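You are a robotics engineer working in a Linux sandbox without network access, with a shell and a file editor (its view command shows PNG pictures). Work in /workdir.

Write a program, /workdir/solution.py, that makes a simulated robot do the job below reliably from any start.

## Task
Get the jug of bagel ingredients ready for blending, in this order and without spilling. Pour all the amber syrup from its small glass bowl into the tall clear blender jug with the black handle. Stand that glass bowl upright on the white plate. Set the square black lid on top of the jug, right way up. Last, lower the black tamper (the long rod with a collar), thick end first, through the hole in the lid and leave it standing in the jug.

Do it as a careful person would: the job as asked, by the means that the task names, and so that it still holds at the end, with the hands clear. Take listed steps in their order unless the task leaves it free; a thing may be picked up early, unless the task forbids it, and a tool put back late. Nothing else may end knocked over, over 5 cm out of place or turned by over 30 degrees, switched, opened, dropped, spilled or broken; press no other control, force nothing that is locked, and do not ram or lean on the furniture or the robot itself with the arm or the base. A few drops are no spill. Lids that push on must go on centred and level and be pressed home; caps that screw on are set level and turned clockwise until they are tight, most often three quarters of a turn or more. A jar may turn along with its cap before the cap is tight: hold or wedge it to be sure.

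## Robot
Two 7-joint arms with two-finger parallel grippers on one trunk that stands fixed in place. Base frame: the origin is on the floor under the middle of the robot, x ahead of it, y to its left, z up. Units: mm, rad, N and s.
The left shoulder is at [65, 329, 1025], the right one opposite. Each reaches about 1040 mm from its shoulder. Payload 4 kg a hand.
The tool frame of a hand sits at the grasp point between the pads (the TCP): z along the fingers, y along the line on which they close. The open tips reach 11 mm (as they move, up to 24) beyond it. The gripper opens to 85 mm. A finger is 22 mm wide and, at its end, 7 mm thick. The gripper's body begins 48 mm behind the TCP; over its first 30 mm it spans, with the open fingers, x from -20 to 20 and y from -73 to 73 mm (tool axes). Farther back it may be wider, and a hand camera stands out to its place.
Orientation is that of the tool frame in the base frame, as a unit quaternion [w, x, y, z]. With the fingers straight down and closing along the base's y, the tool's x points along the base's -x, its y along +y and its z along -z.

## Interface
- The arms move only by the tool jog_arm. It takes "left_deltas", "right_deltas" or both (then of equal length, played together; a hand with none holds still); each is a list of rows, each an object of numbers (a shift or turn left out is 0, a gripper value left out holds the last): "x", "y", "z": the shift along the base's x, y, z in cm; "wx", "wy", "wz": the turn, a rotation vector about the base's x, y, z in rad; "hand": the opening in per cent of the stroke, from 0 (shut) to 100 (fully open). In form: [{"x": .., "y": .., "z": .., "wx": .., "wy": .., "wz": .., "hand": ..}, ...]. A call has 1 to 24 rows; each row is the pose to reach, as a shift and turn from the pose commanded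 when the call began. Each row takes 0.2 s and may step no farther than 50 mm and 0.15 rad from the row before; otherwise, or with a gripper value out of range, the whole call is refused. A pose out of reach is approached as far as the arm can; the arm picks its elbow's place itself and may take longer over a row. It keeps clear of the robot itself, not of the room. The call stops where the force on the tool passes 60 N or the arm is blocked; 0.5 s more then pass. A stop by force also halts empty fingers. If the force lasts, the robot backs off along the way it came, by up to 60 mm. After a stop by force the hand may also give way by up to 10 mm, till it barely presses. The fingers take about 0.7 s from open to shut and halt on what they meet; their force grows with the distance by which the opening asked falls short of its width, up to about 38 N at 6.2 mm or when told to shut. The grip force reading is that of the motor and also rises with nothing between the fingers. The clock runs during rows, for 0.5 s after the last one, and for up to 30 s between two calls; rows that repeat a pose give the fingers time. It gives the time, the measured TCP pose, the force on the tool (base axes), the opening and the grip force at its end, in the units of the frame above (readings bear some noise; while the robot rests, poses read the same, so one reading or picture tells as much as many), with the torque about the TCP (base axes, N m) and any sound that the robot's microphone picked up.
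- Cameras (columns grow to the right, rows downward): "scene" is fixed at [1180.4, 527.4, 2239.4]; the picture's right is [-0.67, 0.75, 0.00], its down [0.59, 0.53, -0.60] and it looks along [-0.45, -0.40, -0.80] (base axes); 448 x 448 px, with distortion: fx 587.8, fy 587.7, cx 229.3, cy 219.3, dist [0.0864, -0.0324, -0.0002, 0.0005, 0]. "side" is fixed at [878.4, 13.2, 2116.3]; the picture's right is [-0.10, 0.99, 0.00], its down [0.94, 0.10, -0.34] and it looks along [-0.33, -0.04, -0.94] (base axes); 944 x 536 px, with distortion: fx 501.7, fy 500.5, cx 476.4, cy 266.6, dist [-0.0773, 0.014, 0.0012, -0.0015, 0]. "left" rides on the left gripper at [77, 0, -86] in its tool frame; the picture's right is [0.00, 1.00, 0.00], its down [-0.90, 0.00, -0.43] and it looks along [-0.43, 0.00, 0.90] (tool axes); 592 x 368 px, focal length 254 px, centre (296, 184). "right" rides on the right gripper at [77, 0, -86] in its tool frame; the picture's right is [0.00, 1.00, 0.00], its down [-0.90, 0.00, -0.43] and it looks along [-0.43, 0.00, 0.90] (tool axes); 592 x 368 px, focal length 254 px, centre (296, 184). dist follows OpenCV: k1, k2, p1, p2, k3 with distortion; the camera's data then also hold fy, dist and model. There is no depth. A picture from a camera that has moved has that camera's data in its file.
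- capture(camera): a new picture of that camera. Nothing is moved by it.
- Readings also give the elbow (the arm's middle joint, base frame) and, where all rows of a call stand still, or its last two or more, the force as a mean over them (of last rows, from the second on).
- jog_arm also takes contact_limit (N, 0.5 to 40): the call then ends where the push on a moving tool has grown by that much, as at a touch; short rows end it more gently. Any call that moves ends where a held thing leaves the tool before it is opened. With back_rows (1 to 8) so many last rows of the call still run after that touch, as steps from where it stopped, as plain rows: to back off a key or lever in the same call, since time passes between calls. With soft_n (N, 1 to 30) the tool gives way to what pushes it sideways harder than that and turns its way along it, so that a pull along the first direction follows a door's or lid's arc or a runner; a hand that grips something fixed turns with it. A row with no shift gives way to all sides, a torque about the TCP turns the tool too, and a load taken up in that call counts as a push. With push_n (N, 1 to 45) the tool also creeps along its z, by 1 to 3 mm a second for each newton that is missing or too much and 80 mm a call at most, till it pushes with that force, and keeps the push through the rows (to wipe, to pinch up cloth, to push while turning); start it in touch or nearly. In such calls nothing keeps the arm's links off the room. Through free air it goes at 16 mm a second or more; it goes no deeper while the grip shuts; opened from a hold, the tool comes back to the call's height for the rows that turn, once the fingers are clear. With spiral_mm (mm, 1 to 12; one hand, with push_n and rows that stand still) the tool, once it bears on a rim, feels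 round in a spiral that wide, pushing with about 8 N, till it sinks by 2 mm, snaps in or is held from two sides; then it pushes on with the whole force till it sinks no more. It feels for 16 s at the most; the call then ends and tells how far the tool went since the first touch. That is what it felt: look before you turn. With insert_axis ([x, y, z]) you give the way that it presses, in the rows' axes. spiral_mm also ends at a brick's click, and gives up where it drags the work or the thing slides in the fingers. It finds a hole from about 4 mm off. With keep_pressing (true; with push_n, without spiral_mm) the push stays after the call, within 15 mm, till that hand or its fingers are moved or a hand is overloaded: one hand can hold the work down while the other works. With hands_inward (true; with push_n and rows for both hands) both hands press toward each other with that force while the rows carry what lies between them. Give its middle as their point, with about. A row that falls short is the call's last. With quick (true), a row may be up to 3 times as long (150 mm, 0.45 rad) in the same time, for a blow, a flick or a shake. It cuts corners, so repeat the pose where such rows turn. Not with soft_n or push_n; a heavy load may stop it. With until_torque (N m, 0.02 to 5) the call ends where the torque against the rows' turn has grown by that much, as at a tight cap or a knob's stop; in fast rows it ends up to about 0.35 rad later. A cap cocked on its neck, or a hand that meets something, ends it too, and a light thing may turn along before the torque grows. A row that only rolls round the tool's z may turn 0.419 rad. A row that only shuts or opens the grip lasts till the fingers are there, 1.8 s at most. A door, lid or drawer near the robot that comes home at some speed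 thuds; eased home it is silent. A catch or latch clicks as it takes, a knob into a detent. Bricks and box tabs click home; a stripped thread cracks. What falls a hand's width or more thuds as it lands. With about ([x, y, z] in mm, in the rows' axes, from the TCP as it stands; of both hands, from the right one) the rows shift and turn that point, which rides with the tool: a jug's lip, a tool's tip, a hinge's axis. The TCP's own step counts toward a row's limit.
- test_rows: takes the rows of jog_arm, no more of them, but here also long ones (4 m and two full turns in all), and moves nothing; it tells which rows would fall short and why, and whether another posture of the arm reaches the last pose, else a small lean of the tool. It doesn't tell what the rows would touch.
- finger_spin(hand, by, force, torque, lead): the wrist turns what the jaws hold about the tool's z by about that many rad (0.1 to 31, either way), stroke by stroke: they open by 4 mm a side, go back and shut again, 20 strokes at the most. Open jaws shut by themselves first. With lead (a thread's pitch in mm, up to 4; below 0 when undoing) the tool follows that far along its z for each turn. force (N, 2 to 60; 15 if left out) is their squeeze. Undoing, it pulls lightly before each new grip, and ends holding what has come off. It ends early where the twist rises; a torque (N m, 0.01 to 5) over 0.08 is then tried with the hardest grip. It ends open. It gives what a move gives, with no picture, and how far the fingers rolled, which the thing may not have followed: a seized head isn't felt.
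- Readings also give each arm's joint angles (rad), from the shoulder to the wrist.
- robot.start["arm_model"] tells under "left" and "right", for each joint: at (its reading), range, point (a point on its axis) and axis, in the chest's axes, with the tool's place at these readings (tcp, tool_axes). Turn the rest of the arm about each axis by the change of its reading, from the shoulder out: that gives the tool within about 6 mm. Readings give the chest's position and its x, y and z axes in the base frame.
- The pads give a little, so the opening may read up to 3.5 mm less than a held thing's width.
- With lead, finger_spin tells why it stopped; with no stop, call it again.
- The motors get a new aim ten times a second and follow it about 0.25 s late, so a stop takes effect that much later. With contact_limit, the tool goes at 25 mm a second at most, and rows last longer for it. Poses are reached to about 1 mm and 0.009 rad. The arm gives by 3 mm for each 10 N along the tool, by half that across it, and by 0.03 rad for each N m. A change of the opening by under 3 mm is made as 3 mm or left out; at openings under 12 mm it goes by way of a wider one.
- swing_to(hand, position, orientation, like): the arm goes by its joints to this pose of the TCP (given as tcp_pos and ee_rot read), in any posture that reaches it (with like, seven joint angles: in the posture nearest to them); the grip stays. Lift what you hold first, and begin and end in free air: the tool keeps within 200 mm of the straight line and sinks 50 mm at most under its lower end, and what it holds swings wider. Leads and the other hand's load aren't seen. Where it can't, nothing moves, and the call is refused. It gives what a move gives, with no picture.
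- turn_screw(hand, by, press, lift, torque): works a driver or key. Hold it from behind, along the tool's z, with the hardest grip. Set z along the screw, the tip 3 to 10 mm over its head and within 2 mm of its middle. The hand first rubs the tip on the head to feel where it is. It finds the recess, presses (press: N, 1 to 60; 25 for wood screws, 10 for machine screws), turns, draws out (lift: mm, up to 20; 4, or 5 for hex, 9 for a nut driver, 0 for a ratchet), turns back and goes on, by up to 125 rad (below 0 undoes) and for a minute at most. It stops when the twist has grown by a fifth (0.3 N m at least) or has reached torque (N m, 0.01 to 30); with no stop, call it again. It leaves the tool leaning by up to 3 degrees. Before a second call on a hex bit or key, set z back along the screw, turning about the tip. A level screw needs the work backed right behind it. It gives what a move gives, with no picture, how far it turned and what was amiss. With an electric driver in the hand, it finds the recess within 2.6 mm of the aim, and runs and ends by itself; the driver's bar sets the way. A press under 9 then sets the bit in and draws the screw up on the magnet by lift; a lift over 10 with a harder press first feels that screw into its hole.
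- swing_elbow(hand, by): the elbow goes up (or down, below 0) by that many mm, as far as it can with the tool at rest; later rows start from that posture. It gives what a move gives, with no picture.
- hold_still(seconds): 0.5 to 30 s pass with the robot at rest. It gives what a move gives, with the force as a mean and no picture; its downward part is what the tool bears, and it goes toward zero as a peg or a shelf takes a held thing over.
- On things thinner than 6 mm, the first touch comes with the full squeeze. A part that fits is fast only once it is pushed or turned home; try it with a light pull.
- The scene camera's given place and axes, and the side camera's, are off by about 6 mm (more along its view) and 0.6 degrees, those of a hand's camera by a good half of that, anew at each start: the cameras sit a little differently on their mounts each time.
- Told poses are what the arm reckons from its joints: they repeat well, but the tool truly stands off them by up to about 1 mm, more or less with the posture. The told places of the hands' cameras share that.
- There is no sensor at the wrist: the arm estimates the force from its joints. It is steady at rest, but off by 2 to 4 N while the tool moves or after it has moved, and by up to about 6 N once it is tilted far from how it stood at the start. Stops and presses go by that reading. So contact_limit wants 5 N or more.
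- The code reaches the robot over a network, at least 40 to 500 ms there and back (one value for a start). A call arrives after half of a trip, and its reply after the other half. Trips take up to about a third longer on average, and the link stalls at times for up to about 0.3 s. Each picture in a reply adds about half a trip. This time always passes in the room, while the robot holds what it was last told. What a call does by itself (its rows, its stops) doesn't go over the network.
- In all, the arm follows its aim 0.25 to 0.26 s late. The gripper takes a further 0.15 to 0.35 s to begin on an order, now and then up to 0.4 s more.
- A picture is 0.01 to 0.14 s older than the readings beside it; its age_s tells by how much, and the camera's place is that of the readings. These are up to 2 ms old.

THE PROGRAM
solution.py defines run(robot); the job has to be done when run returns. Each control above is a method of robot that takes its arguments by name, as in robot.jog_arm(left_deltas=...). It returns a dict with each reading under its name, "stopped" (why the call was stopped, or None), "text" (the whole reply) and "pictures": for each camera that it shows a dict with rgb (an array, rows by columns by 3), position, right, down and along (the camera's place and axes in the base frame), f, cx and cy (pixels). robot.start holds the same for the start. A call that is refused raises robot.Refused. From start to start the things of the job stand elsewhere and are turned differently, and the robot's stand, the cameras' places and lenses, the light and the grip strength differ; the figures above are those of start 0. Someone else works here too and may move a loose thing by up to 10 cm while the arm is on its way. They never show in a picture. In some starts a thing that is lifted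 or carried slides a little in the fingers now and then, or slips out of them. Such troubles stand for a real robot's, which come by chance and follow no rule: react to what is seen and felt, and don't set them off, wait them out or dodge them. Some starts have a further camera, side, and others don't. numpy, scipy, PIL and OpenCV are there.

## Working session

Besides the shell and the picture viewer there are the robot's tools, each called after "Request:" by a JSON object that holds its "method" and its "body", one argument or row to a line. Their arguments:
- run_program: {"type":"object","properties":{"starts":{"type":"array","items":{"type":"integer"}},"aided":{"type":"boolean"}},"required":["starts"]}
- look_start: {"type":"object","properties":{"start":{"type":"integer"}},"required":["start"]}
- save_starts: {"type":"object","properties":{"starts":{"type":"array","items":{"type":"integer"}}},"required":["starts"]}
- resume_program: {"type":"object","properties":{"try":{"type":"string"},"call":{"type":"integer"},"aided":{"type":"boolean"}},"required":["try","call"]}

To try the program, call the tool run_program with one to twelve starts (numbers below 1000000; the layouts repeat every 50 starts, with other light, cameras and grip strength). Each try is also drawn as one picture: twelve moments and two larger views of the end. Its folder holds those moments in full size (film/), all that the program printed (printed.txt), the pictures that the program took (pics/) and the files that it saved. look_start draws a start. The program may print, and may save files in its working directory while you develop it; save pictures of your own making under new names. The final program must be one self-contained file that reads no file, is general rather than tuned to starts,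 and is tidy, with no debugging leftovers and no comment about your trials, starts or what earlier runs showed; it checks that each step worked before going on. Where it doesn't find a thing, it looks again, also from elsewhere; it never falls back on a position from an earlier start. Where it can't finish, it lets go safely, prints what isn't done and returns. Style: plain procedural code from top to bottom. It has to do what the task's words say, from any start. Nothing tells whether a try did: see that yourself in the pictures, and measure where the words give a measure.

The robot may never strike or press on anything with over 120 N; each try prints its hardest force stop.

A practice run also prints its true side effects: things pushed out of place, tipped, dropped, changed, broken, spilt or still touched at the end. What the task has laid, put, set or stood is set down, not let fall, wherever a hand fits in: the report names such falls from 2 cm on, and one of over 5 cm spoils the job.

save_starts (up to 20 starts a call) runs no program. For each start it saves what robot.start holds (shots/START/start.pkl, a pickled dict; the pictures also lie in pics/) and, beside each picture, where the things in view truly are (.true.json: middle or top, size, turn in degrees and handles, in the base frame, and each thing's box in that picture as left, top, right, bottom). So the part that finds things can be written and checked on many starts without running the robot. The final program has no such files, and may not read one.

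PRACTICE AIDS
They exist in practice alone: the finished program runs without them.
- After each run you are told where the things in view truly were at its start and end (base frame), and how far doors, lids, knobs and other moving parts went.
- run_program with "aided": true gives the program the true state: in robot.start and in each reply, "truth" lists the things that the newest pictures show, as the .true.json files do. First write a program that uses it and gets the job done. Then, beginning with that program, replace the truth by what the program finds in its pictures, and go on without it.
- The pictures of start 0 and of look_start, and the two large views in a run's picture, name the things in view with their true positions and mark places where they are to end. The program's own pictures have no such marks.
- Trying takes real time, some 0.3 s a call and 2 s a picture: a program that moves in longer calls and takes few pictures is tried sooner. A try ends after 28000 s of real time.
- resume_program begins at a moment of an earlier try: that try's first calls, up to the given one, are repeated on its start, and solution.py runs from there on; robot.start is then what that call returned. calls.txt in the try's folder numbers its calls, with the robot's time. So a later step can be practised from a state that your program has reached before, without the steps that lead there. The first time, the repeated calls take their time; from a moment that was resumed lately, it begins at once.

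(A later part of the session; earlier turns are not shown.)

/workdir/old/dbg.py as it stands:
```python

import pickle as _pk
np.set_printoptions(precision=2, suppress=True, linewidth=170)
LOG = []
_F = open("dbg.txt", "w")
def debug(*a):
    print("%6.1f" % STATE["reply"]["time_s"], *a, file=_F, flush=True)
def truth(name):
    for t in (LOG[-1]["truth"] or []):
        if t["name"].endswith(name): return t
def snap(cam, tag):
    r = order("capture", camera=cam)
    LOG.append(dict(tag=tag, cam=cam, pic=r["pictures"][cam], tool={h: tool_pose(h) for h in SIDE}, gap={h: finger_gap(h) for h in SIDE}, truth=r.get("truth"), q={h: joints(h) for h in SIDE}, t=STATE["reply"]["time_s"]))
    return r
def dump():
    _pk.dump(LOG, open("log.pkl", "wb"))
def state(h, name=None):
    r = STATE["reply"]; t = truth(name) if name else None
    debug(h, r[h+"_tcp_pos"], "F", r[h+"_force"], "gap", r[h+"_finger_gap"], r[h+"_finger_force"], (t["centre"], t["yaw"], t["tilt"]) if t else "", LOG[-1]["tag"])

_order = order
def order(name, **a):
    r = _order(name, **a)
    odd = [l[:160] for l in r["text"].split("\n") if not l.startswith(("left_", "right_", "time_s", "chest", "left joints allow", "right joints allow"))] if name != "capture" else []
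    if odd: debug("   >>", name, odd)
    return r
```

```bash
cd /workdir && wc -l dev/motion.py dev/vision.py dev/job.py dev/dbg.py dev/build.py && cat dev/build.py && cat dev/motion.py
```

```text
  428 dev/motion.py
  331 dev/vision.py
  608 dev/job.py
   53 dev/dbg.py
   11 dev/build.py
 1431 total
import sys,re
src="".join(open('/workdir/dev/%s.py'%f).read() for f in ('motion','vision','job'))
if sys.argv[1]=='final':
    src="".join(l for l in src.splitlines(True) if not re.match(r'\s*(debug|report|snapshot)\(',l))
    for i,l in enumerate(src.splitlines()):
        if len(l)>120: print('long',i+1,len(l))
else:
    src+=open('/workdir/dev/dbg.py').read()
    for extra in sys.argv[2:]: src+=open('/workdir/dev/%s.py'%extra).read()
compile(src,'solution.py','exec')
open('/workdir/solution.py','w').write(src); print(len(src.splitlines()),'lines')
"""Pours the syrup into the blender jug, stands its bowl on the plate, and fits the lid and the tamper.

Things are found by fitting their outlines to the pictures of the hand cameras. One hand works while
the other watches the jug. Lengths are in mm, angles in rad, and poses are 4 x 4 matrices in the base frame.
"""
from contextlib import suppress

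import cv2
import numpy as np
from scipy.optimize import least_squares
from scipy.spatial.transform import Rotation

X, Y, Z = np.eye(3)
SIDE = {"left": 1.0, "right": -1.0}
OTHER = {"left": "right", "right": "left"}
CAMERA_AT = np.array([77.0, 0.0, -86.0])

STATE = {}  # the robot, its latest readings and its arm and camera models
WORLD = {}  # the pose in which each thing was last seen
HELD = {}  # the hand that holds a thing, the thing's name and its pose in the tool frame


class Stuck(Exception):
    """A step that could not be done."""


class NoWay(Stuck):
    """An arm has no clear way to its goals."""


class Slipped(Stuck):
    """The held thing has left the fingers."""


# ---------------------------------------------------------------- geometry

def unit(v):
    v = np.asarray(v, float)
    return v / np.linalg.norm(v, axis=-1, keepdims=True)


def heading(angle):
    return np.array([np.cos(angle), np.sin(angle), 0.0])


def bearing(v):
    return np.arctan2(v[1], v[0])


def shift(v):
    T = np.eye(4)
    T[:3, 3] = v
    return T


def turn(vector):
    T = np.eye(4)
    T[:3, :3] = cv2.Rodrigues(np.asarray(vector, float))[0]
    return T


def turn_vector(T):
    return Rotation.from_matrix(T[..., :3, :3]).as_rotvec()


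def apply(T, points):
    return np.asarray(points, float) @ T[:3, :3].T + T[:3, 3]


def inverse(T):
    return np.linalg.inv(T)


def tilt_of(T):
    return np.arccos(np.clip(T[2, 2], -1, 1))


def apart(a, b):
    """How far two poses differ: the distance plus the way that the turn moves a point 80 mm out."""
    return np.linalg.norm(a[:3, 3] - b[:3, 3]) + 80 * np.linalg.norm(turn_vector(inverse(a) @ b))


def raised(T, height):
    return shift(height * Z) @ T


def backed(T, distance):
    return T @ shift(-distance * Z)


def aimed(point, yaw, pitch):
    """Tool pose whose fingers lean from straight down towards yaw, with the camera on top."""
    return shift(point) @ turn(yaw * Z) @ turn(-pitch * Y) @ turn(np.pi * X)


def sweep(a, b, count, via=()):
    """Poses from a (left out) to b that turn evenly while they pass through the points via."""
    points = np.array([a[:3, 3], *via, b[:3, 3]])
    run = np.r_[0, np.cumsum(np.linalg.norm(np.diff(points, axis=0), axis=1) + 1e-3)]
    parts = np.arange(1, count + 1) / count
    poses = np.tile(np.eye(4), (count, 1, 1))
    poses[:, :3, :3] = Rotation.from_rotvec(parts[:, None] * turn_vector(b @ inverse(a))).as_matrix() @ a[:3, :3]
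    poses[:, :3, 3] = np.transpose([np.interp(parts * run[-1], run, points[:, k]) for k in range(3)])
    return list(poses)


def ring(radius, z, power=2.0, count=40):
    """Points on a level circle or, with a higher power, on a rounded square."""
    a = np.arange(count) * 2 * np.pi / count
    c, s = np.cos(a), np.sin(a)
    r = radius / (np.abs(c) ** power + np.abs(s) ** power) ** (1 / power)
    return np.c_[r * c, r * s, np.full(count, float(z))]


def stack(profile, power=2.0):
    return np.concatenate([ring(radius, z, power) for radius, z in profile])


def block(xs, ys, zs):
    return np.array([[x, y, z] for x in xs for y in ys for z in zs], float)


def ball(centre, radius):
    return centre + radius * stack([(np.cos(a), np.sin(a)) for a in np.linspace(-1.3, 1.3, 7)])[::2]


# ---------------------------------------------------------------- the things

COUNTER = 910.0
WORKTOP = np.array([[380.0, -675.0], [980.0, 675.0]])
JUG_HEIGHT, LID_HEIGHT, LID_SINKS, COLLAR_AT = 289.0, 64.0, 15.0, 191.0
BOWL_HEIGHT, BOWL_RADIUS, PLATE_FLOOR = 50.0, 42.0, 7.0
CORNERWISE = turn(np.pi / 4 * Z)
HANDLE = [ball([r, 0, z], radius) for r, z, radius in
          ((83.4, 238.6, 19.2), (108.6, 228.7, 16.4), (111.9, 208.2, 14.5), (106.2, 126, 14.8), (99.2, 100, 12))]
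BOWL_GLASS = stack([(25, 0), (BOWL_RADIUS, 30), (BOWL_RADIUS, BOWL_HEIGHT)])
JUG_GLASS = np.r_[apply(CORNERWISE, stack([(53, 42), (69, JUG_HEIGHT)], 4.5)), ring(15, JUG_HEIGHT) - 97 * X]

# Each thing in its own frame. bodies: convex parts that make its outline. rim: a bright line that stands in for
# the outline. vague: how well the outline is known. filling and glass: what hides and what blurs its far parts.
# glare: the height from which it shines at a low sight. look: its colour. rest and yaws: its poses on the
# worktop. balls: its bulk. width: its thickness where it is gripped.
SHAPES = {
    "jug": {
        "bodies": [apply(CORNERWISE, stack([(57.6, 0), (57.5, 28), (50.3, 41)], 6.2))]
        + [np.r_[a, b] for a, b in zip(HANDLE, HANDLE[1:])],
        "filling": [apply(CORNERWISE, stack([(53, 44), (60, 140), (62, 200)], 4.5))], "glass": [JUG_GLASS],
        "look": "dark", "rest": np.eye(4), "yaws": np.radians(np.arange(0, 360, 12))},
    "lid": {
        "bodies": [stack([(66.9, 25), (64.2, 59), (60.9, LID_HEIGHT)], 4.1), stack([(56.9, 0), (57.4, 25)], 3.9)]
        + [block((s * a, s * 85.5), (-26.5, 26.5), (z, 54)) for s in (1, -1) for a, z in ((60, 48), (79.6, 24))],
        "glare": 53, "look": "dark", "rest": np.eye(4), "yaws": np.radians(np.arange(0, 180, 15)),
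        "balls": np.c_[np.r_[block((-33, 33), (-33, 33), [34]), block((-55, 55), [0], [34])], np.full(6, 38)],
        "width": 38.7},
    "tamper": {
        "bodies": [stack([(7.9, 0), (14.2, 6), (17.4, 15), (19.6, COLLAR_AT)]),
                   stack([(39.6, COLLAR_AT), (39.6, 195.6)]), stack([(12.7, 195.6), (14.6, 260)]),
                   stack([(14.6, 260), (16.3, 279.4), (13.5, 290), (8.4, 295)])],
        "look": "dark", "rest": shift(34 * Z) @ turn((np.pi / 2 - 0.124) * Y) @ shift(-147.5 * Z),
        "yaws": np.radians(np.arange(0, 360, 10)),
        "balls": np.c_[block([0], [0], (18, 55, 95, 135, 193, 275)), (20, 20, 22, 22, 40, 20)], "width": 28},
    "bowl": {
        "bodies": [stack([(22, 4), (30, 16)])], "rim": ring(40.5, BOWL_HEIGHT - 1, count=72),
        "look": "amber", "rest": np.eye(4), "yaws": [0], "balls": np.array([[0, 0, 38, 46]]), "width": 6},
    "plate": {"bodies": [stack([(99, 19)])], "vague": 0.8, "look": "white", "rest": np.eye(4), "yaws": [0]},
}
EMPTY_BOWL = {"bodies": [stack([(25, 0), (39, 30), (41.3, 49)])], "look": "greenish", "rest": np.eye(4), "yaws": [0]}

# Upright posts (x, y, z of the top, radius) in each thing's frame that the arms keep clear of.
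POSTS = {"jug": [[0, 0, JUG_HEIGHT, 84], [-85, 0, JUG_HEIGHT, 28], [108, 0, 258, 22]],
         "lid": [[0, 0, LID_HEIGHT, 88]], "bowl": [[0, 0, BOWL_HEIGHT, 44]], "plate": [[0, 0, 20, 100]],
         "tamper": [[0, 0, 20, 22], [0, 0, 110, 22], [0, 0, 193, 40], [0, 0, 280, 20]]}


# ---------------------------------------------------------------- arm model and path checks

# Balls (x, y, z, radius) in the tool frame that cover the wrist, camera and gripper.
HAND_BALLS = np.array([
    [0, 0, -300, 52], [0, 0, -245, 50], [0, 0, -195, 46], [0, 0, -150, 44], [0, 0, -110, 42],
    [62, 25, -125, 34], [62, -25, -125, 34], [72, 0, -100, 26],
    [0, 45, -65, 26], [0, -45, -65, 26], [0, 42, -30, 20], [0, -42, -30, 20],
    [0, 0, 8, 14]], float)
UNUSABLE = 100.0


def arm_model(start, hand):
    told = start["arm_model"][hand]
    origin, axes = np.array(start["chest position"]), np.array(start["chest axes"])
    axis = unit(np.array(told["axis"]) @ axes)
    tool = shift(origin + np.array(told["tcp"]) @ axes)
    tool[:3, :3] = Rotation.from_matrix((np.array(told["tool_axes"]) @ axes).T).as_matrix()
    return {"at": np.array(told["at"]), "range": np.array(told["range"]), "axis": axis, "tool": tool,
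            "point": origin + np.array(told["point"]) @ axes,
            "skew": np.cross(np.eye(3)[None], axis[:, None])}


def shoulder(hand):
    return STATE["arm"][hand]["point"][1]


def joints(hand):
    return np.array(STATE["reply"][hand + "_joint angles"], float)


def forward(hand, q):
    """Tool poses, joint points and joint axes for a batch of postures."""
    arm = STATE["arm"][hand]
    T = np.tile(np.eye(4), (len(q), 1, 1))
    points, axes = np.zeros((2, len(q), 7, 3))
    for i in range(7):
        points[:, i] = T[:, :3, :3] @ arm["point"][i] + T[:, :3, 3]
        axes[:, i] = T[:, :3, :3] @ arm["axis"][i]
        a, K = (q[:, i] - arm["at"][i])[:, None, None], arm["skew"][i]
        T[:, :3, :3] = T[:, :3, :3] @ (np.eye(3) + np.sin(a) * K + (1 - np.cos(a)) * (K @ K))
        T[:, :3, 3] = points[:, i] - T[:, :3, :3] @ arm["point"][i]
    return T @ arm["tool"], points, axes


def solve(hand, q, goals, rounds):
    """Moves a batch of postures to tool poses, shunning joint ends. Gives postures and misses."""
    low, high = STATE["arm"][hand]["range"].T
    for k in range(rounds + 1):
        T, points, axes = forward(hand, q)
        error = np.c_[(goals[:, :3, 3] - T[:, :3, 3]) / 300,
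                      turn_vector(goals[:, :3, :3] @ T[:, :3, :3].transpose(0, 2, 1))]
        if k == rounds:
            return q, 300 * np.linalg.norm(error, axis=1)
        Jt = np.concatenate([np.cross(axes, T[:, None, :3, 3] - points) / 300, axes], axis=2)
        J = Jt.transpose(0, 2, 1)
        drift = 0.2 * (k < rounds - 1) * (np.exp((low - q) / 0.25) - np.exp((q - high) / 0.25))
        rest = np.linalg.solve(J @ Jt + 1e-3 * np.eye(6), error[..., None] - J @ drift[..., None])
        dq = drift + (Jt @ rest)[..., 0]
        q = np.clip(q + dq / np.maximum(1, np.abs(dq).max(axis=1) / 0.4)[:, None], low, high)


def arm_balls(hand, q, load=None):
    """Centres and radii of balls that cover the arm, its hand and the balls of a load."""
    T, points, _ = forward(hand, q)
    carried = HAND_BALLS if load is None else np.r_[HAND_BALLS, load]
    links = [points[:, a] + s * (points[:, b] - points[:, a])
             for a, b in ((1, 3), (3, 5)) for s in (0.2, 0.4, 0.6, 0.8, 1.0)]
    centres = np.concatenate([np.stack(links, axis=1),
                              carried[:, :3] @ T[:, :3, :3].transpose(0, 2, 1) + T[:, None, :3, 3]], axis=1)
    return centres, np.r_[np.full(len(links), 52.0), carried[:, 3]]


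def load_balls(name, grip):
    balls = SHAPES[name]["balls"]
    return np.c_[apply(grip, balls[:, :3]), balls[:, 3]]


def posts_of(name):
    return np.array([[*(apply(WORLD[name], point) + (name == "tamper") * radius * Z), radius]
                     for *point, radius in POSTS[name]])


def obstacles(skip=()):
    """Posts for the counter, the robot's mast, the known things and the clutter behind them."""
    posts = [[1300, 0, COUNTER, 1000], [0, 0, 2500, 70]]
    for name in WORLD:
        if name not in skip and name != HELD.get("name"):
            posts.extend(posts_of(name))
    if WORLD:
        posts.append([max(pose[0, 3] for pose in WORLD.values()) + 135 + 5000, 0, COUNTER + 130, 5000])
    return np.array(posts, float)


def room_left(centres, radii, posts):
    """Least gap between balls and posts."""
    beside = np.linalg.norm(centres[..., None, :2] - posts[:, :2], axis=-1) - posts[:, 3]
    above = centres[..., None, 2] - posts[:, 2]
    gap = np.where((beside > 0) & (above > 0), np.hypot(beside, above), np.maximum(beside, above))
    return (gap.min(axis=-1) - radii).min(axis=-1)


def rate_paths(hand, paths, q, posts, load=None):
    """Plays paths of equal length on the arm model, from posture q. Gives their costs and last postures."""
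    paths = np.array(paths)
    low, high = STATE["arm"][hand]["range"].T
    others, other_radii = arm_balls(OTHER[hand], joints(OTHER[hand])[None])

    def clearance(postures):
        centres, radii = arm_balls(hand, postures, load)
        between = np.linalg.norm(centres[:, 4:, None] - others[0, 4:], axis=-1) - other_radii[4:] - radii[4:, None]
        return np.minimum(room_left(centres, radii, posts), between.min(axis=(1, 2)) - 30)

    least_gap = min(6, clearance(q[None])[0] - 3)
    least_margin = min(0.03, np.minimum(q - low, high - q).min() - 0.02)
    q = np.tile(q, (len(paths), 1))
    cost, faults = np.zeros((2, len(paths)))
    peaks = np.zeros((2, len(paths)))
    for k in range(paths.shape[1]):
        before = q
        q, miss = solve(hand, q, paths[:, k], 4)
        gap, margin = clearance(q), np.minimum(q - low, high - q).min(axis=1)
        bend = np.minimum(np.abs(q[:, 5]), q[:, 3] - 0.15)
        strains = np.array([60 * np.clip(1 - margin / 0.35, 0, 1) ** 2 + 20 * np.clip(1 - bend / 0.4, 0, 1) ** 2,
                            60 * np.clip(1 - gap / 45, 0, 1) ** 2])
        faults += (miss > 4) | (gap < least_gap) | (margin < least_margin)
        cost += np.linalg.norm(q - before, axis=1) + 0.5 * strains.sum(axis=0) / paths.shape[1]
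        peaks = np.maximum(peaks, strains * (k > 1))
    return np.minimum(cost + 0.2 * peaks.sum(axis=0), UNUSABLE - 1) + UNUSABLE * (faults > 0), q


def ways_between(hand, start, goal):
    """Some free-air paths of the tool from start to goal."""
    a, b = start[:3, 3], goal[:3, 3]
    aside, top = shoulder(hand) + [340, 30 * SIDE[hand], 200], max(a[2], b[2])
    vias = [[], [np.r_[a[:2], top], np.r_[b[:2], top]], [np.r_[a[:2], top + 60], np.r_[b[:2], top + 60]],
            [a - 90 * start[:3, 2], b - 90 * goal[:3, 2]], [(a + b) / 4 + aside / 2], [aside],
            [np.r_[(a[:2] + aside[:2]) / 2, top + 10]], [np.r_[(b[:2] + aside[:2]) / 2, top + 10]]]
    lower = min(a, b, key=lambda point: point[2])
    for step in (90 * Y, 150 * Y - 60 * X):
        out = lower + step * [1, SIDE[hand], 1] + 20 * Z
        vias.append([out, np.r_[out[:2], top + 10]][::1 if lower is a else -1])
    return [sweep(start, goal, 24, via) for via in vias]


def plan(hand, start, q, goals, posts, load=None):
    """The best way to each goal, itself a short path. Gives the ways, their costs and the last postures."""
    ways = np.array([ways_between(hand, start, goal[0]) for goal in goals])
    paths = [[*way, *goal[1:]] for options, goal in zip(ways, goals) for way in options]
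    cost, q = rate_paths(hand, paths, q, posts, load)
    cost, q = cost.reshape(len(goals), -1), q.reshape(len(goals), -1, 7)
    best = np.arange(len(goals)), cost.argmin(axis=1)
    return ways[best], cost[best], q[best]


# ---------------------------------------------------------------- moving

def order(name, **arguments):
    reply = getattr(STATE["robot"], name)(**arguments)
    if "left_tcp_pos" in reply:
        STATE["reply"] = reply
    return reply


def tool_pose(hand):
    w, x, y, z = STATE["reply"][hand + "_ee_rot"]
    T = shift(STATE["reply"][hand + "_tcp_pos"])
    T[:3, :3] = Rotation.from_quat([x, y, z, w]).as_matrix()
    return T


def finger_gap(hand):
    return STATE["reply"][hand + "_finger_gap"]


def held_pose():
    return tool_pose(HELD["hand"]) @ HELD["grip"]


def tool_for(pose):
    """The tool pose that brings the held thing to a pose."""
    return pose @ inverse(HELD["grip"])


def is_gripped(name, gap):
    return gap > 0.42 * SHAPES[name]["width"]


def feel_grip():
    if HELD and not is_gripped(HELD["name"], finger_gap(HELD["hand"])):
        raise Slipped("the %s slipped out of the fingers" % HELD["name"])


def next_rows(poses, pace):
    """Cuts the poses of up to 24 rows, eased at both ends, from a path. Gives them and the rest of the path."""
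    poses = np.array(poses)
    moves = np.linalg.norm(np.diff(poses[:, :3, 3], axis=0), axis=1) / 44
    turns = np.linalg.norm(turn_vector(poses[1:, :3, :3] @ poses[:-1, :3, :3].transpose(0, 2, 1)), axis=1) / 0.13
    run = np.r_[0, np.cumsum(np.maximum(moves, turns) / pace + 1e-6)]
    calls = np.ceil(run[-1] / 22)
    length = run[-1] / calls
    count = int(np.ceil(length)) + (2 if length > 1 else 0)
    steps = np.minimum(1, np.minimum(np.arange(count) + 0.5, count - np.arange(count) - 0.5) / 2)
    cut = []
    for s in length * np.cumsum(steps) / steps.sum():
        i = min(np.searchsorted(run, s, side="right") - 1, len(poses) - 2)
        part = (s - run[i]) / (run[i + 1] - run[i])
        T = turn(part * turn_vector(poses[i + 1] @ inverse(poses[i]))) @ poses[i]
        T[:3, 3] = poses[i, :3, 3] + part * (poses[i + 1, :3, 3] - poses[i, :3, 3])
        cut.append(T)
    return cut, list(poses[i + 1:]) if calls > 1 else []


def follow(hand, poses, pace=1.0, opening=None, **options):
    """Takes the tool through the poses. Tells whether it got to the last one without a stop."""
    poses = list(poses)
    while poses:
        origin = tool_pose(hand)
        cut, poses = next_rows([origin] + poses, pace)
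        rows = [dict(zip(("x", "y", "z", "wx", "wy", "wz"),
                         np.r_[(T[:3, 3] - origin[:3, 3]) / 10, turn_vector(T @ inverse(origin))].tolist()))
                for T in cut]
        if opening is not None:
            rows[0]["hand"] = opening / 0.85
        stopped = order("jog_arm", **{hand + "_deltas": rows}, **options)["stopped"]
        if stopped and HELD:
            order("hold_still", seconds=0.6)
        feel_grip()
        if stopped or apart(cut[-1], tool_pose(hand)) > 9:
            debug("short", hand, stopped, (inverse(cut[-1]) @ tool_pose(hand))[:3, 3])
            return False
    return True


def set_fingers(hand, opening):
    order("jog_arm", **{hand + "_deltas": [{"hand": opening / 0.85}] * 4})
    return finger_gap(hand)


def travel(hand, goals, skip=(), pace=1.0, opening=None, surcharge=None):
    """Goes through free air to the start of the handiest goal, each a short path. Gives its index."""
    load = load_balls(HELD["name"], HELD["grip"]) if HELD.get("hand") == hand else None
    shunned = np.zeros(len(goals))
    for _ in range(4):
        ways, cost, q = plan(hand, tool_pose(hand), joints(hand), goals, obstacles(skip), load)
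        if surcharge:
            cost = cost + [surcharge(i, q[i]) if cost[i] < UNUSABLE else 0 for i in range(len(goals))]
        best = np.argmin(cost + shunned)
        debug("travel", hand, best, cost[best].round(1), (cost < UNUSABLE).sum(), len(cost), goals[best][0][:3, 3])
        if cost[best] >= UNUSABLE:
            break
        if apart(tool_pose(hand), goals[best][0]) < 3 and opening is None or follow(hand, ways[best], pace, opening):
            return best
        shunned[best] += 10
    raise NoWay("the %s arm finds no clear way" % hand)
```

```bash
cd /workdir && cat dev/job.py
```

```text
# ---------------------------------------------------------------- keeping track of the things

SURE, GOOD, LIKELY = 0.85, 0.65, 0.5  # shares of a thing's outline that lie on edges
RESTING = [15, 15, 1e-6, 1e-6, 1e-6, 0.2]  # how a fit may move a thing that stands on something,
GRIPPED = [5, 1, 5, 0.025, 0.15, 0.025]  # one that can slide between the pads
SETTLED = [4, 4, 4, 0.05, 0.05, 0.05]  # and one that was let go
EASY_POSTURE = [-0.3, -0.27, 0.05, 1.6, -0.55, 1.35, 0.9]


def on_jug(name):
    return name in WORLD and WORLD[name][2, 3] > COUNTER + 70


def on_plate(pose):
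    return np.linalg.norm(pose[:2, 3] - WORLD["plate"][:2, 3]) < 50


def footing(name, pose):
    """The point under the middle of a thing that rests in a pose."""
    return (pose @ inverse(SHAPES[name]["rest"]))[:3, 3]


def around(name, pose):
    """Corners of the part of the worktop to which a thing may have been moved from a pose."""
    return footing(name, pose)[:2] - 150, footing(name, pose)[:2] + 150


def shape_of(name, pose=None):
    """A thing's shape as it shows now: the lid gives in the grip and sinks into the jug, and the empty bowl
    shows by its bright rim or, against the white plate, by its tint."""
    shape = SHAPES[name]
    if name == "lid" == HELD.get("name"):
        squeeze = np.diag([1, min(finger_gap(HELD["hand"]) / shape["width"], 1), 1, 1])
        return dict(shape, bodies=[apply(inverse(HELD["grip"]) @ squeeze @ HELD["grip"], b) for b in shape["bodies"]])
    if name == "lid" and on_jug(name):
        return dict(shape, sunk=24)
    if name == "bowl" and STATE["poured"]:
        against_plate = pose is not None and on_plate(pose) and not HELD
        return dict(EMPTY_BOWL, vague=0.8) if against_plate else dict(EMPTY_BOWL, rim=shape["rim"])
    return shape


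def best_fit(name, views, guesses, frame, spread):
    """Fits a thing from the first guess and, unless that fits well, from the others. Gives its pose and share."""
    views, shape = [hide_others(view, name, guesses[0]) for view in views], shape_of(name, guesses[0])
    pose, share = fit_pose(views, guesses[0], shape, frame, spread, 4)
    for guess in guesses:
        if share < SURE:
            other, other_share = fit_pose(views, guess, shape, frame, spread, 12)
            pose, share = (other, other_share) if other_share > share + 0.08 else (pose, share)
    report("fit", name, pose, share, views)
    return pose, share


def fit_resting(name, views, guess):
    if name == "bowl" and STATE["poured"]:
        guess = shift([*guess[:2, 3], COUNTER + PLATE_FLOOR * on_plate(guess)])
    return best_fit(name, views, [guess], shift(footing(name, guess)), RESTING)


def recognise(name, views, corners):
    """Searches a part of the worktop for a thing. Gives the best fitting pose and its share."""
    fits = [(None, 0.0)]
    for score, guess in search([hide_others(view, name) for view in views], shape_of(name), *corners):
        if score > 0.1 and fits[-1][1] < GOOD:
            debug("  candidate", name, score)
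            fits.append(fit_resting(name, views, guess))
    return max(fits, key=lambda fit: fit[1])


def note(name, pose):
    """Records where a thing stands. What is on the jug goes along with it."""
    for rider in [rider for rider in WORLD if name == "jug" and on_jug(rider)]:
        WORLD[rider] = pose @ inverse(WORLD["jug"]) @ WORLD[rider]
    WORLD[name] = pose


def viewpoints(point, distance, yaws, pitches):
    """Goals from which the hand camera sees a point a little beyond the fingers."""
    goals = []
    for yaw in yaws:
        for pitch in pitches:
            T = aimed(point, yaw, pitch)
            sight = T[:3, :3] @ [-np.sin(0.3), 0, np.cos(0.3)]
            goals.append([shift(-distance * sight - T[:3, :3] @ CAMERA_AT) @ T])
    return goals


def draw_back(hand):
    """Takes an empty hand high up and out to the side, far from all things."""
    side = SIDE[hand]
    travel(hand, [[aimed([x, y * side, 1380], yaw * side, pitch)] for x, y in ((340, 520), (440, 620))
                  for yaw in (-0.3, 0.5) for pitch in (0.5, 0.9, 1.3)], opening=85)


def overlook(hand):
    """Takes an empty hand to where it sees its half of the worktop, if it can in a posture far from joint ends."""
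    side = SIDE[hand]
    goals = [[aimed([420 - 40 * k, (310 + 40 * k) * side, 1280], -0.5 * side, 0.75)] for k in range(3)]
    _, cost, q = plan(hand, tool_pose(hand), joints(hand), goals[:1], obstacles())
    if cost[0] >= UNUSABLE or np.abs(q[0] - EASY_POSTURE).max() > 0.9:
        with suppress(NoWay, STATE["robot"].Refused):
            draw_back(hand)
            order("swing_to", hand=hand, position=STATE["reply"][hand + "_tcp_pos"],
                  orientation=STATE["reply"][hand + "_ee_rot"], like=EASY_POSTURE)
            debug("swung", hand, joints(hand))
    travel(hand, goals, opening=85, surcharge=lambda index, q: 3 * index)
    debug("overlook", hand, joints(hand))


def watch(hand, height, pitch):
    """Takes an empty hand to where it sees the jug from its side, with a given height in mid view."""
    yaws = -SIDE[hand] * np.array([0.5, 0.8, 1.1, 1.4])
    goals = viewpoints(apply(WORLD["jug"], height * Z), 380, yaws, [pitch, pitch + 0.15])
    if finger_gap(hand) < 80 or min(apart(tool_pose(hand), goal[0]) for goal in goals) > 25:
        travel(hand, goals, opening=85, surcharge=lambda index, q: 1.5 * (3 - index // 2) + index % 2)


def look_closer(name, camera, hands):
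    """Takes a hand's camera to the spots where a fixed camera suggests a thing. Gives its pose and share."""
    for _, guess in search([hide_others(look(camera), name)], shape_of(name), *WORKTOP, count=3):
        spot = footing(name, guess)
        hand = max(hands, key=lambda hand: SIDE[hand] * spot[1])
        try:
            travel(hand, viewpoints(spot, 480, bearing(spot - shoulder(hand)) + np.array([-0.5, 0, 0.5]), [0.75, 1]))
        except NoWay:
            continue
        pose, share = recognise(name, [look(hand)], around(name, guess))
        if share >= LIKELY:
            return pose, share
    return None, 0.0


def find(name, views=None):
    """Searches for a thing from above, first near its last place, then wherever the fixed cameras suggest."""
    empty = [hand for hand in SIDE if hand != HELD.get("hand")]
    if views is None:
        for hand in empty:
            overlook(hand)
        views = [look(hand) for hand in SIDE]
    if on_jug(name):
        WORLD[name] = shift([*WORLD[name][:2, 3], COUNTER]) @ SHAPES[name]["rest"]
    pose, share = recognise(name, views, around(name, WORLD[name])) if name in WORLD else (None, 0.0)
    if share < LIKELY:
        pose, share = recognise(name, views, WORKTOP)
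    for camera in STATE["robot"].start["pictures"]:
        if share < LIKELY and camera not in SIDE:
            pose, share = look_closer(name, camera, empty)
    if share < LIKELY:
        raise Stuck("the %s is nowhere to be seen" % name)
    debug("found", name, footing(name, pose), share)
    note(name, pose)


def stayed(name, views, tolerance):
    """Looks for a thing on the worktop till it is found. Tells whether it is still where it was taken to be,
    and the working hand has not had to leave in search of it."""
    before = WORLD[name]
    pose, share = fit_resting(name, views, before)
    if share < GOOD:
        other, other_share = recognise(name, views, around(name, before))
        pose, share = (other, other_share) if other_share > share + 0.15 else (pose, share)
    if share < LIKELY:
        find(name)
        return bool(HELD) and apart(before, WORLD[name]) <= tolerance
    note(name, pose)
    return apart(before, pose) <= tolerance


def see_grip(views):
    """Measures how the held thing sits in the fingers. Tells whether the views show it."""
    tool = tool_pose(HELD["hand"])
    slides = [turn(angle * Y) for angle in (0, 0.2, -0.2, 0.4, -0.4)] + [shift(14 * v) for v in (X, -X, Z)]
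    pose, share = best_fit(HELD["name"], views, [tool @ slide @ HELD["grip"] for slide in slides], tool, GRIPPED)
    if share >= LIKELY:
        HELD["grip"] = inverse(tool) @ pose
    return share >= LIKELY


def see_settled(name):
    """Looks with both hand cameras at a thing that was let go on the jug. Tells whether it is there."""
    guesses = [raised(WORLD[name], height) for height in (0, 12, -12)]
    frame = WORLD[name] @ shift(SHAPES[name]["balls"][:, :3].mean(axis=0))
    views = [look(hand) for hand in SIDE]
    pose, share = best_fit(name, views, guesses, frame, SETTLED)
    if share >= LIKELY:
        WORLD[name] = pose
    return share >= LIKELY


def survey():
    """Calibrates each hand camera on the worktop and finds all the things."""
    last = []
    for hand, side in SIDE.items():
        views = [make_view(hand, STATE["robot"].start["pictures"][hand])]
        stations = [[[aimed([440, 345 * side, 1160], 0, 0.3) @ turn(roll * Z)] for roll in (-1.5, 1.5)],
                    [[aimed([430, 345 * side, 1130], 0, 0.65)]]]
        for goals in stations:
            travel(hand, goals, opening=85)
            views.append(look(hand))
        overlook(hand)
        views.append(look(hand))
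        mount, matches = fit_mount(views)
        debug("mount", hand, mount[:3], np.degrees(mount[3:]), matches)
        if matches < 60:
            raise Stuck("the %s camera cannot be calibrated on the worktop" % hand)
        STATE["mount"][hand] = mount
        last.append(remounted(views[-1], mount))
    for name in SHAPES:
        find(name, last)


# ---------------------------------------------------------------- picking up and setting down

def hand_for(name):
    if HELD.get("name") == name:
        return HELD["hand"]
    return "left" if footing(name, WORLD[name])[1] > 0 else "right"


def lift_clear(hand):
    """Lifts the held thing, and takes it away from the jug where that stands close by."""
    balls = load_balls(HELD["name"], held_pose())
    gaps = [room_left(ball[None, :3], ball[3], posts_of("jug")) for ball in balls]
    away = unit((balls[np.argmin(gaps), :3] - WORLD["jug"][:3, 3]) * [1, 1, 0] + 1e-6)
    aside = shift(away * (0 if on_jug(HELD["name"]) else np.clip(35 - min(gaps), 0, 70)))
    start = tool_pose(hand)
    follow(hand, [raised(start, 12), aside @ raised(start, 25), aside @ raised(start, 60)], 0.3)


def pick_up(hand, name, grasps, opening, next_poses=None):
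    """Takes a thing by one of the grasps: pairs of a turn that leaves it alike and a tool pose in its frame.

    Of next_poses, to which it may be carried afterwards, at least one must then be in reach."""
    def carrying_cost(index, q):
        spin, grasp = grasps[index]
        start = raised(WORLD[name] @ spin @ grasp, 60)
        q, _ = solve(hand, q[None], start[None], 6)
        goals = [[pose @ grasp] for pose in next_poses]
        return plan(hand, start, q[0], goals, obstacles([name]), load_balls(name, inverse(grasp)))[1].min()

    for _ in range(6):
        goals = [[backed(WORLD[name] @ spin @ grasp, back) for back in (110, 75, 40, 15)] for spin, grasp in grasps]
        skip = [name, "jug"] if on_jug(name) else [name]
        spin, grasp = grasps[travel(hand, goals, skip, opening=opening, surcharge=next_poses and carrying_cost)]
        if not on_jug(name):
            if not stayed(name, [look(hand)], 20):
                continue
            follow(hand, [backed(WORLD[name] @ spin @ grasp, 55)], 0.5)
            if not stayed(name, [look(hand)], 6):
                follow(hand, [backed(tool_pose(hand), 50)], 0.5)
                continue
        target = WORLD[name] @ spin @ grasp
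        follow(hand, [backed(target, 40)], 0.4)
        for _ in range(2):
            if apart(tool_pose(hand), target) > 3:
                follow(hand, [target], 0.1, contact_limit=7)
        if apart(tool_pose(hand), target) < 6 and is_gripped(name, set_fingers(hand, 0)):
            HELD.update(hand=hand, name=name, grip=inverse(tool_pose(hand)) @ WORLD[name] @ spin)
            debug("gripped", name, finger_gap(hand), STATE["reply"][hand + "_finger_force"])
            lift_clear(hand)
            see_grip([look(hand)])
            return
        set_fingers(hand, opening)
        follow(hand, [backed(target, 100)], 0.4)
    raise Stuck("the %s cannot be gripped" % name)


def line_up(hand, places, place_stayed, far, near):
    """Brings the held thing over one of the places, first far and then near above it, measuring both afresh
    until they are in line. Gives that place, or None where it has to be tried again."""
    if not place_stayed([look(OTHER[hand])], 40):
        return None
    k = travel(hand, [[tool_for(raised(place, far))] for place in places()], pace=0.6)
    for _ in range(5):
        views = [look(camera) for camera in SIDE]
        if not see_grip(views) or not place_stayed(views, 20):
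            break
        place = places()[k]
        level = held_pose()[2, 3] - place[2, 3]
        debug("off", (inverse(place) @ held_pose())[:3, 3], np.degrees(turn_vector(inverse(place) @ held_pose())))
        if level < near + 8 and apart(held_pose(), raised(place, level)) < 3.5:
            return place
        follow(hand, [tool_for(raised(place, max(level, near + 8))), tool_for(raised(place, near))], 0.25)
    follow(hand, [raised(tool_pose(hand), 25)], 0.3)
    return None


def lower(hand, place, slack):
    """Lowers the held thing onto a place till it goes no deeper. Tells whether it is then within slack above it."""
    above = held_pose()[2, 3] - place[2, 3]
    follow(hand, [tool_for(raised(place, above))], 0.2)
    for _ in range(4):
        follow(hand, [raised(tool_pose(hand), -above - 8)], 0.11 if above > 50 else 0.05, contact_limit=6)
        before, above = above, held_pose()[2, 3] - place[2, 3]
        debug("lowered", above, STATE["reply"][hand + "_force"])
        if above < 2 or before - above < 2:
            break
    return above < slack


def release(hand, opening, back=90):
    """Opens the fingers and draws them away from the thing."""
    WORLD[HELD["name"]] = held_pose()
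    HELD.clear()
    set_fingers(hand, opening)
    follow(hand, [backed(tool_pose(hand), back)], 0.4)


# ---------------------------------------------------------------- the bowl

BOWL_OPENING = 32
# Tilts of the bowl in degrees, each with the place of its lip: beside and above the middle of the jug's mouth.
POUR = [(8, 36, 72), (22, 18, 66), (40, -2, 56), (60, -8, 44), (80, -8, 36), (100, -8, 34), (118, -8, 38)]
POUR_HEADINGS = np.arange(-0.75, 0.8, 0.15)


def hold_bowl():
    """Pinches the bowl's wall, with the pads leaning as it does. Gives the hand."""
    hand = hand_for("bowl")
    if not HELD:
        wall = shift([0, -39.5 * SIDE[hand], 47])
        grasp = wall @ turn(0.11 * SIDE[hand] * X) @ aimed([-5, 0, 5], 0, 0.75)
        WORLD["bowl"] = shift(WORLD["bowl"][:3, 3])
        pick_up(hand, "bowl", [(turn(yaw * SIDE[hand] * Z), grasp) for yaw in np.arange(-1.8, 1.0, 0.3)], BOWL_OPENING)
    return hand


def pouring_path(hand, yaw):
    """Tool poses that tip the held bowl about its lip, over the middle of the jug."""
    side = SIDE[hand]
    mouth = shift(apply(WORLD["jug"], JUG_HEIGHT * Z)) @ turn(yaw * Z)
    return [tool_for(mouth @ shift([0, side * beside, above]) @ turn(-side * np.radians(tilt) * X)
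                     @ shift([0, -side * BOWL_RADIUS, -BOWL_HEIGHT])) for tilt, beside, above in POUR]


def syrup_left(view):
    """The share of the held bowl's bottom that looks amber."""
    pixels = project(view, apply(held_pose(), np.concatenate([ring(radius, 6) for radius in (4, 9, 14, 19)])))
    debug("syrup left", sample(view["amber"], pixels)[sample(view["free"], pixels) > 0].sum() / len(pixels))
    return sample(view["amber"], pixels)[sample(view["free"], pixels) > 0].sum() / len(pixels)


def over_plate(hand):
    """Brings the held bowl level over the plate. Gives its pose to be, in the plate's frame, and a view."""
    for _ in range(4):
        towards = bearing(WORLD["plate"][:3, 3] - shoulder(hand))
        spots = [0 * X] + [-26 * heading(towards + angle) for angle in (0, 1.6, -1.6)]
        stands = [shift(spot + PLATE_FLOOR * Z) @ turn(yaw * Z) for spot in spots
                  for yaw in towards + np.arange(-0.9, 1.3, 0.3)]
        WORLD["plate"] = shift(WORLD["plate"][:3, 3])
        goals = [[tool_for(raised(WORLD["plate"] @ stand, height)) for height in (100, 60, 25)] for stand in stands]
        stand = stands[travel(hand, goals, ["plate"], 0.6, surcharge=lambda index, q: 8 * stands[index][:2, 3].any())]
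        view = look(hand)
        see_grip([view])
        if stayed("plate", [view], 30):
            return stand, view
    raise Stuck("the plate does not stay in place")


def over_jug(hand, shunned):
    """Brings the held bowl over the jug, slightly tipped. Gives the index of its heading and the way on."""
    for _ in range(8):
        watch(OTHER[hand], 210, 1.3)
        if not stayed("jug", [look(OTHER[hand])], 40):
            continue
        yaws = bearing(WORLD["jug"][:3, 3] - shoulder(hand)) + POUR_HEADINGS
        k = travel(hand, [pouring_path(hand, yaw) for yaw in yaws], pace=0.5, surcharge=lambda index, q: shunned[index])
        grip = HELD["grip"]
        see_grip([look(hand)])
        if apart(grip, HELD["grip"]) > 6 or not stayed("jug", [look(OTHER[hand])], 25):
            continue
        path = pouring_path(hand, yaws[k])
        follow(hand, path[:2], 0.3)
        if stayed("jug", [look(OTHER[hand])], 12):
            return k, path
        follow(hand, path[:1], 0.3)
    raise Stuck("the bowl cannot be brought over the jug")


def pour_syrup():
    watch(OTHER[hand_for("bowl")], 210, 1.3)
    hand = hold_bowl()
    shunned = 6 * np.abs(POUR_HEADINGS)
    for _ in range(4):
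        k, path = over_jug(hand, shunned)
        tipped = follow(hand, path[2:], 0.3)
        STATE["poured"] = True
        order("hold_still", seconds=25)
        feel_grip()
        snapshot(hand)
        reached = np.argmin([apart(tool_pose(hand), T) for T in path])
        follow(hand, path[reached::-1], 0.5)
        if tipped and syrup_left(over_plate(hand)[1]) < 0.15:
            return
        shunned[k] += 20
    raise Stuck("the bowl could not be emptied into the jug")


def set_bowl_down(hand):
    """Lowers the held bowl onto the plate and looks where it then stands, or keeps it if it doesn't get there."""
    stand, _ = over_plate(hand)
    follow(hand, [tool_for(raised(WORLD["plate"] @ stand, 35))], 0.4)
    view = look(hand)
    see_grip([view])
    if stayed("plate", [view], 15):
        stand = shift(WORLD["plate"][:3, 3]) @ stand
        follow(hand, [tool_for(raised(stand, 14))], 0.2)
        if lower(hand, stand, 8):
            release(hand, BOWL_OPENING)
            stayed("bowl", [look(hand)], 0)
            return
    follow(hand, [raised(tool_pose(hand), 60)], 0.4)


def stand_bowl():
    for tries in range(6):
        if not HELD and on_plate(WORLD["bowl"]):
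            return
        if tries < 5:
            set_bowl_down(hold_bowl())
    raise Stuck("the bowl does not come to rest on the plate")


# ---------------------------------------------------------------- the lid

LID_OPENING = 60


def lid_seats():
    return [WORLD["jug"] @ shift((JUG_HEIGHT - LID_SINKS) * Z) @ CORNERWISE @ turn(k * np.pi / 2 * Z) for k in range(4)]


def lid_is_seated():
    """Tells whether the lid sits in the jug's rim. Where it is not on the jug, it is searched for."""
    if not see_settled("lid"):
        find("lid")
        return False
    offset = min((inverse(seat) @ WORLD["lid"] for seat in lid_seats()), key=lambda T: apart(T, np.eye(4)))
    debug("lid seat", offset[:3, 3], np.degrees(turn_vector(offset)))
    return np.linalg.norm(offset[:2, 3]) < 9 and offset[2, 3] < 4 and tilt_of(offset) < 0.11


def seat_lid(hand):
    """Lowers the held lid into the jug's rim. Where it catches, it is tried again a little aside."""
    asides = [0 * X, 2.5 * X, -2.5 * X, 2.5 * Y, -2.5 * Y]
    for _ in range(10):
        watch(OTHER[hand], 250, 1.3)
        seat = line_up(hand, lid_seats, lambda views, tolerance: stayed("jug", views, tolerance), 42, 22)
        if seat is not None:
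            if lower(hand, shift(asides[0]) @ seat, 6):
                return
            asides.append(asides.pop(0))
            follow(hand, [raised(tool_pose(hand), 25)], 0.3)
    raise Stuck("the lid does not go into the rim")


def fit_lid():
    grasps = [(turn(half * Z), aimed([4.5 - 10 * pitch, 43 * side, LID_HEIGHT - 18 + 25 * pitch], 0, pitch))
              for half in (0, np.pi) for side in (1, -1) for pitch in (0.45, 0.6, 0.75)]
    hand = hand_for("lid")
    for tries in range(4):
        if on_jug("lid") and lid_is_seated():
            return
        if tries < 3:
            hand = hand if on_jug("lid") else hand_for("lid")
            watch(OTHER[hand], 250, 1.3)
            pick_up(hand, "lid", grasps, LID_OPENING, [raised(seat, 42) for seat in lid_seats()])
            seat_lid(hand)
            release(hand, LID_OPENING)
    raise Stuck("the lid does not sit in the rim")


# ---------------------------------------------------------------- the tamper

TAMPER_OPENING = 62


def lid_hole():
    """The middle of the lid's hole, level with its top."""
    return apply(WORLD["lid"], 40 * Z) + (LID_HEIGHT - 40) * Z


def lid_stayed(views, tolerance):
    """Tells whether the lid on the jug is where it was. Where too little of it shows, the jug tells."""
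    before = WORLD["lid"]
    pose, share = fit_resting("lid", views, before)
    if share < LIKELY:
        return stayed("jug", views, tolerance)
    note("jug", pose @ inverse(before) @ WORLD["jug"])
    return apart(before, pose) <= tolerance


def tamper_is_in():
    """Tells whether the tamper stands in the lid's hole. Where it is not on the jug, it is searched for."""
    if not see_settled("tamper"):
        find("tamper")
        return False
    offset = apply(WORLD["tamper"], COLLAR_AT * Z) - lid_hole()
    debug("tamper seat", offset, np.degrees(tilt_of(WORLD["tamper"])))
    return np.linalg.norm(offset) < 14 and tilt_of(WORLD["tamper"]) < 0.2


def hold_tamper(hand):
    """Takes the tamper by its handle and turns it upright, thick end down, away from the jug."""
    grasp = aimed(224 * Z, 0, np.pi / 2 - 0.4)
    spins = [turn(angle * Z) for angle in np.arange(0, 2 * np.pi, 0.2)]
    pick_up(hand, "tamper", [(spin, grasp) for spin in spins if (WORLD["tamper"] @ spin @ grasp)[2, 2] < -0.72],
            TAMPER_OPENING)
    follow(hand, [raised(tool_pose(hand), 40)], 0.4)
    spots = block((480, 560, 640), SIDE[hand] * np.array([300, 400]), (COUNTER + 130, COUNTER + 250))
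    travel(hand, [[tool_for(shift(spot) @ turn(yaw * Z))] for spot in spots for yaw in (-0.5, 0, 0.5)], pace=0.5)
    see_grip([look(hand)])


def feed_tamper(hand):
    """Lowers the held tamper through the lid's hole till its collar rests on the lid."""
    def stands():
        yaws = bearing(lid_hole() - shoulder(hand)) + np.arange(-0.6, 0.7, 0.3)
        return [shift(lid_hole()) @ turn(yaw * Z) for yaw in yaws]

    for _ in range(6):
        watch(OTHER[hand], 340, 1.5)
        stand = line_up(hand, stands, lid_stayed, 40, 12)
        if stand is not None:
            if lower(hand, raised(stand, -COLLAR_AT), 10):
                return
            follow(hand, [raised(tool_pose(hand), stand[2, 3] + 40 - held_pose()[2, 3])], 0.3)
    raise Stuck("the tamper does not go through the lid")


def insert_tamper():
    for tries in range(3):
        if on_jug("tamper") and tamper_is_in():
            return
        if tries < 2 and not on_jug("tamper"):
            hand = hand_for("tamper")
            watch(OTHER[hand], 340, 1.5)
            hold_tamper(hand)
            feed_tamper(hand)
            release(hand, TAMPER_OPENING + 8, 100)
    raise Stuck("the tamper does not stand in the jug")


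# ---------------------------------------------------------------- the job

def recover():
    """Finds out where a thing has gone that slipped out of the fingers."""
    hand, name, pose = HELD["hand"], HELD["name"], held_pose()
    HELD.clear()
    set_fingers(hand, 60)
    follow(hand, [backed(tool_pose(hand), 60)], 0.4)
    if name != "bowl" and np.linalg.norm(pose[:2, 3] - WORLD["jug"][:2, 3]) < 40:
        fallen = pose[2, 3] - (lid_seats()[0][2, 3] if name == "lid" else lid_hole()[2] - COLLAR_AT)
        WORLD[name] = raised(pose, -fallen)
    else:
        middle = apply(pose, SHAPES[name]["balls"][:, :3].mean(axis=0))
        WORLD[name] = shift([*(middle - footing(name, WORLD[name]))[:2], 0]) @ WORLD[name]
        find(name)


def let_go():
    """Sets a held thing back where it was picked up."""
    if HELD:
        hand, name = HELD["hand"], HELD["name"]
        places = [WORLD[name] @ turn(angle * Z) for angle in np.arange(0, 6.2, np.pi if name == "lid" else np.pi / 8)]
        place = places[travel(hand, [[tool_for(raised(place, 50))] for place in places], pace=0.5)]
        see_grip([look(hand)])
        if lower(hand, place, 15):
            release(hand, SHAPES[name]["width"] + 24)


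def clear_hands():
    for hand in SIDE:
        draw_back(hand)


def run(robot):
    STATE.update(robot=robot, reply=robot.start, mount={}, poured=False,
                 arm={hand: arm_model(robot.start, hand) for hand in SIDE})
    WORLD.clear()
    HELD.clear()
    steps = [(survey, "finding the things"), (pour_syrup, "pouring the syrup"),
             (stand_bowl, "standing the bowl on the plate"), (fit_lid, "setting the lid on the jug"),
             (insert_tamper, "lowering the tamper through the lid"), (clear_hands, "drawing the hands well back")]
    slips = 0
    try:
        while steps:
            try:
                debug("==", steps[0][1])
                steps[0][0]()
                steps.pop(0)
            except Slipped as slip:
                debug("SLIP", slip, held_pose()[:3, 3])
                slips += 1
                if slips > 6:
                    HELD.clear()
                    raise
                recover()
        print("Done.")
    except (Stuck, robot.Refused) as trouble:
        print("Not done: %s (%s)." % (", ".join(words for _, words in steps), trouble))
        try:
            let_go()
        except (Stuck, robot.Refused) as trouble:
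            print("The thing in hand could not be set down (%s)." % trouble)
```

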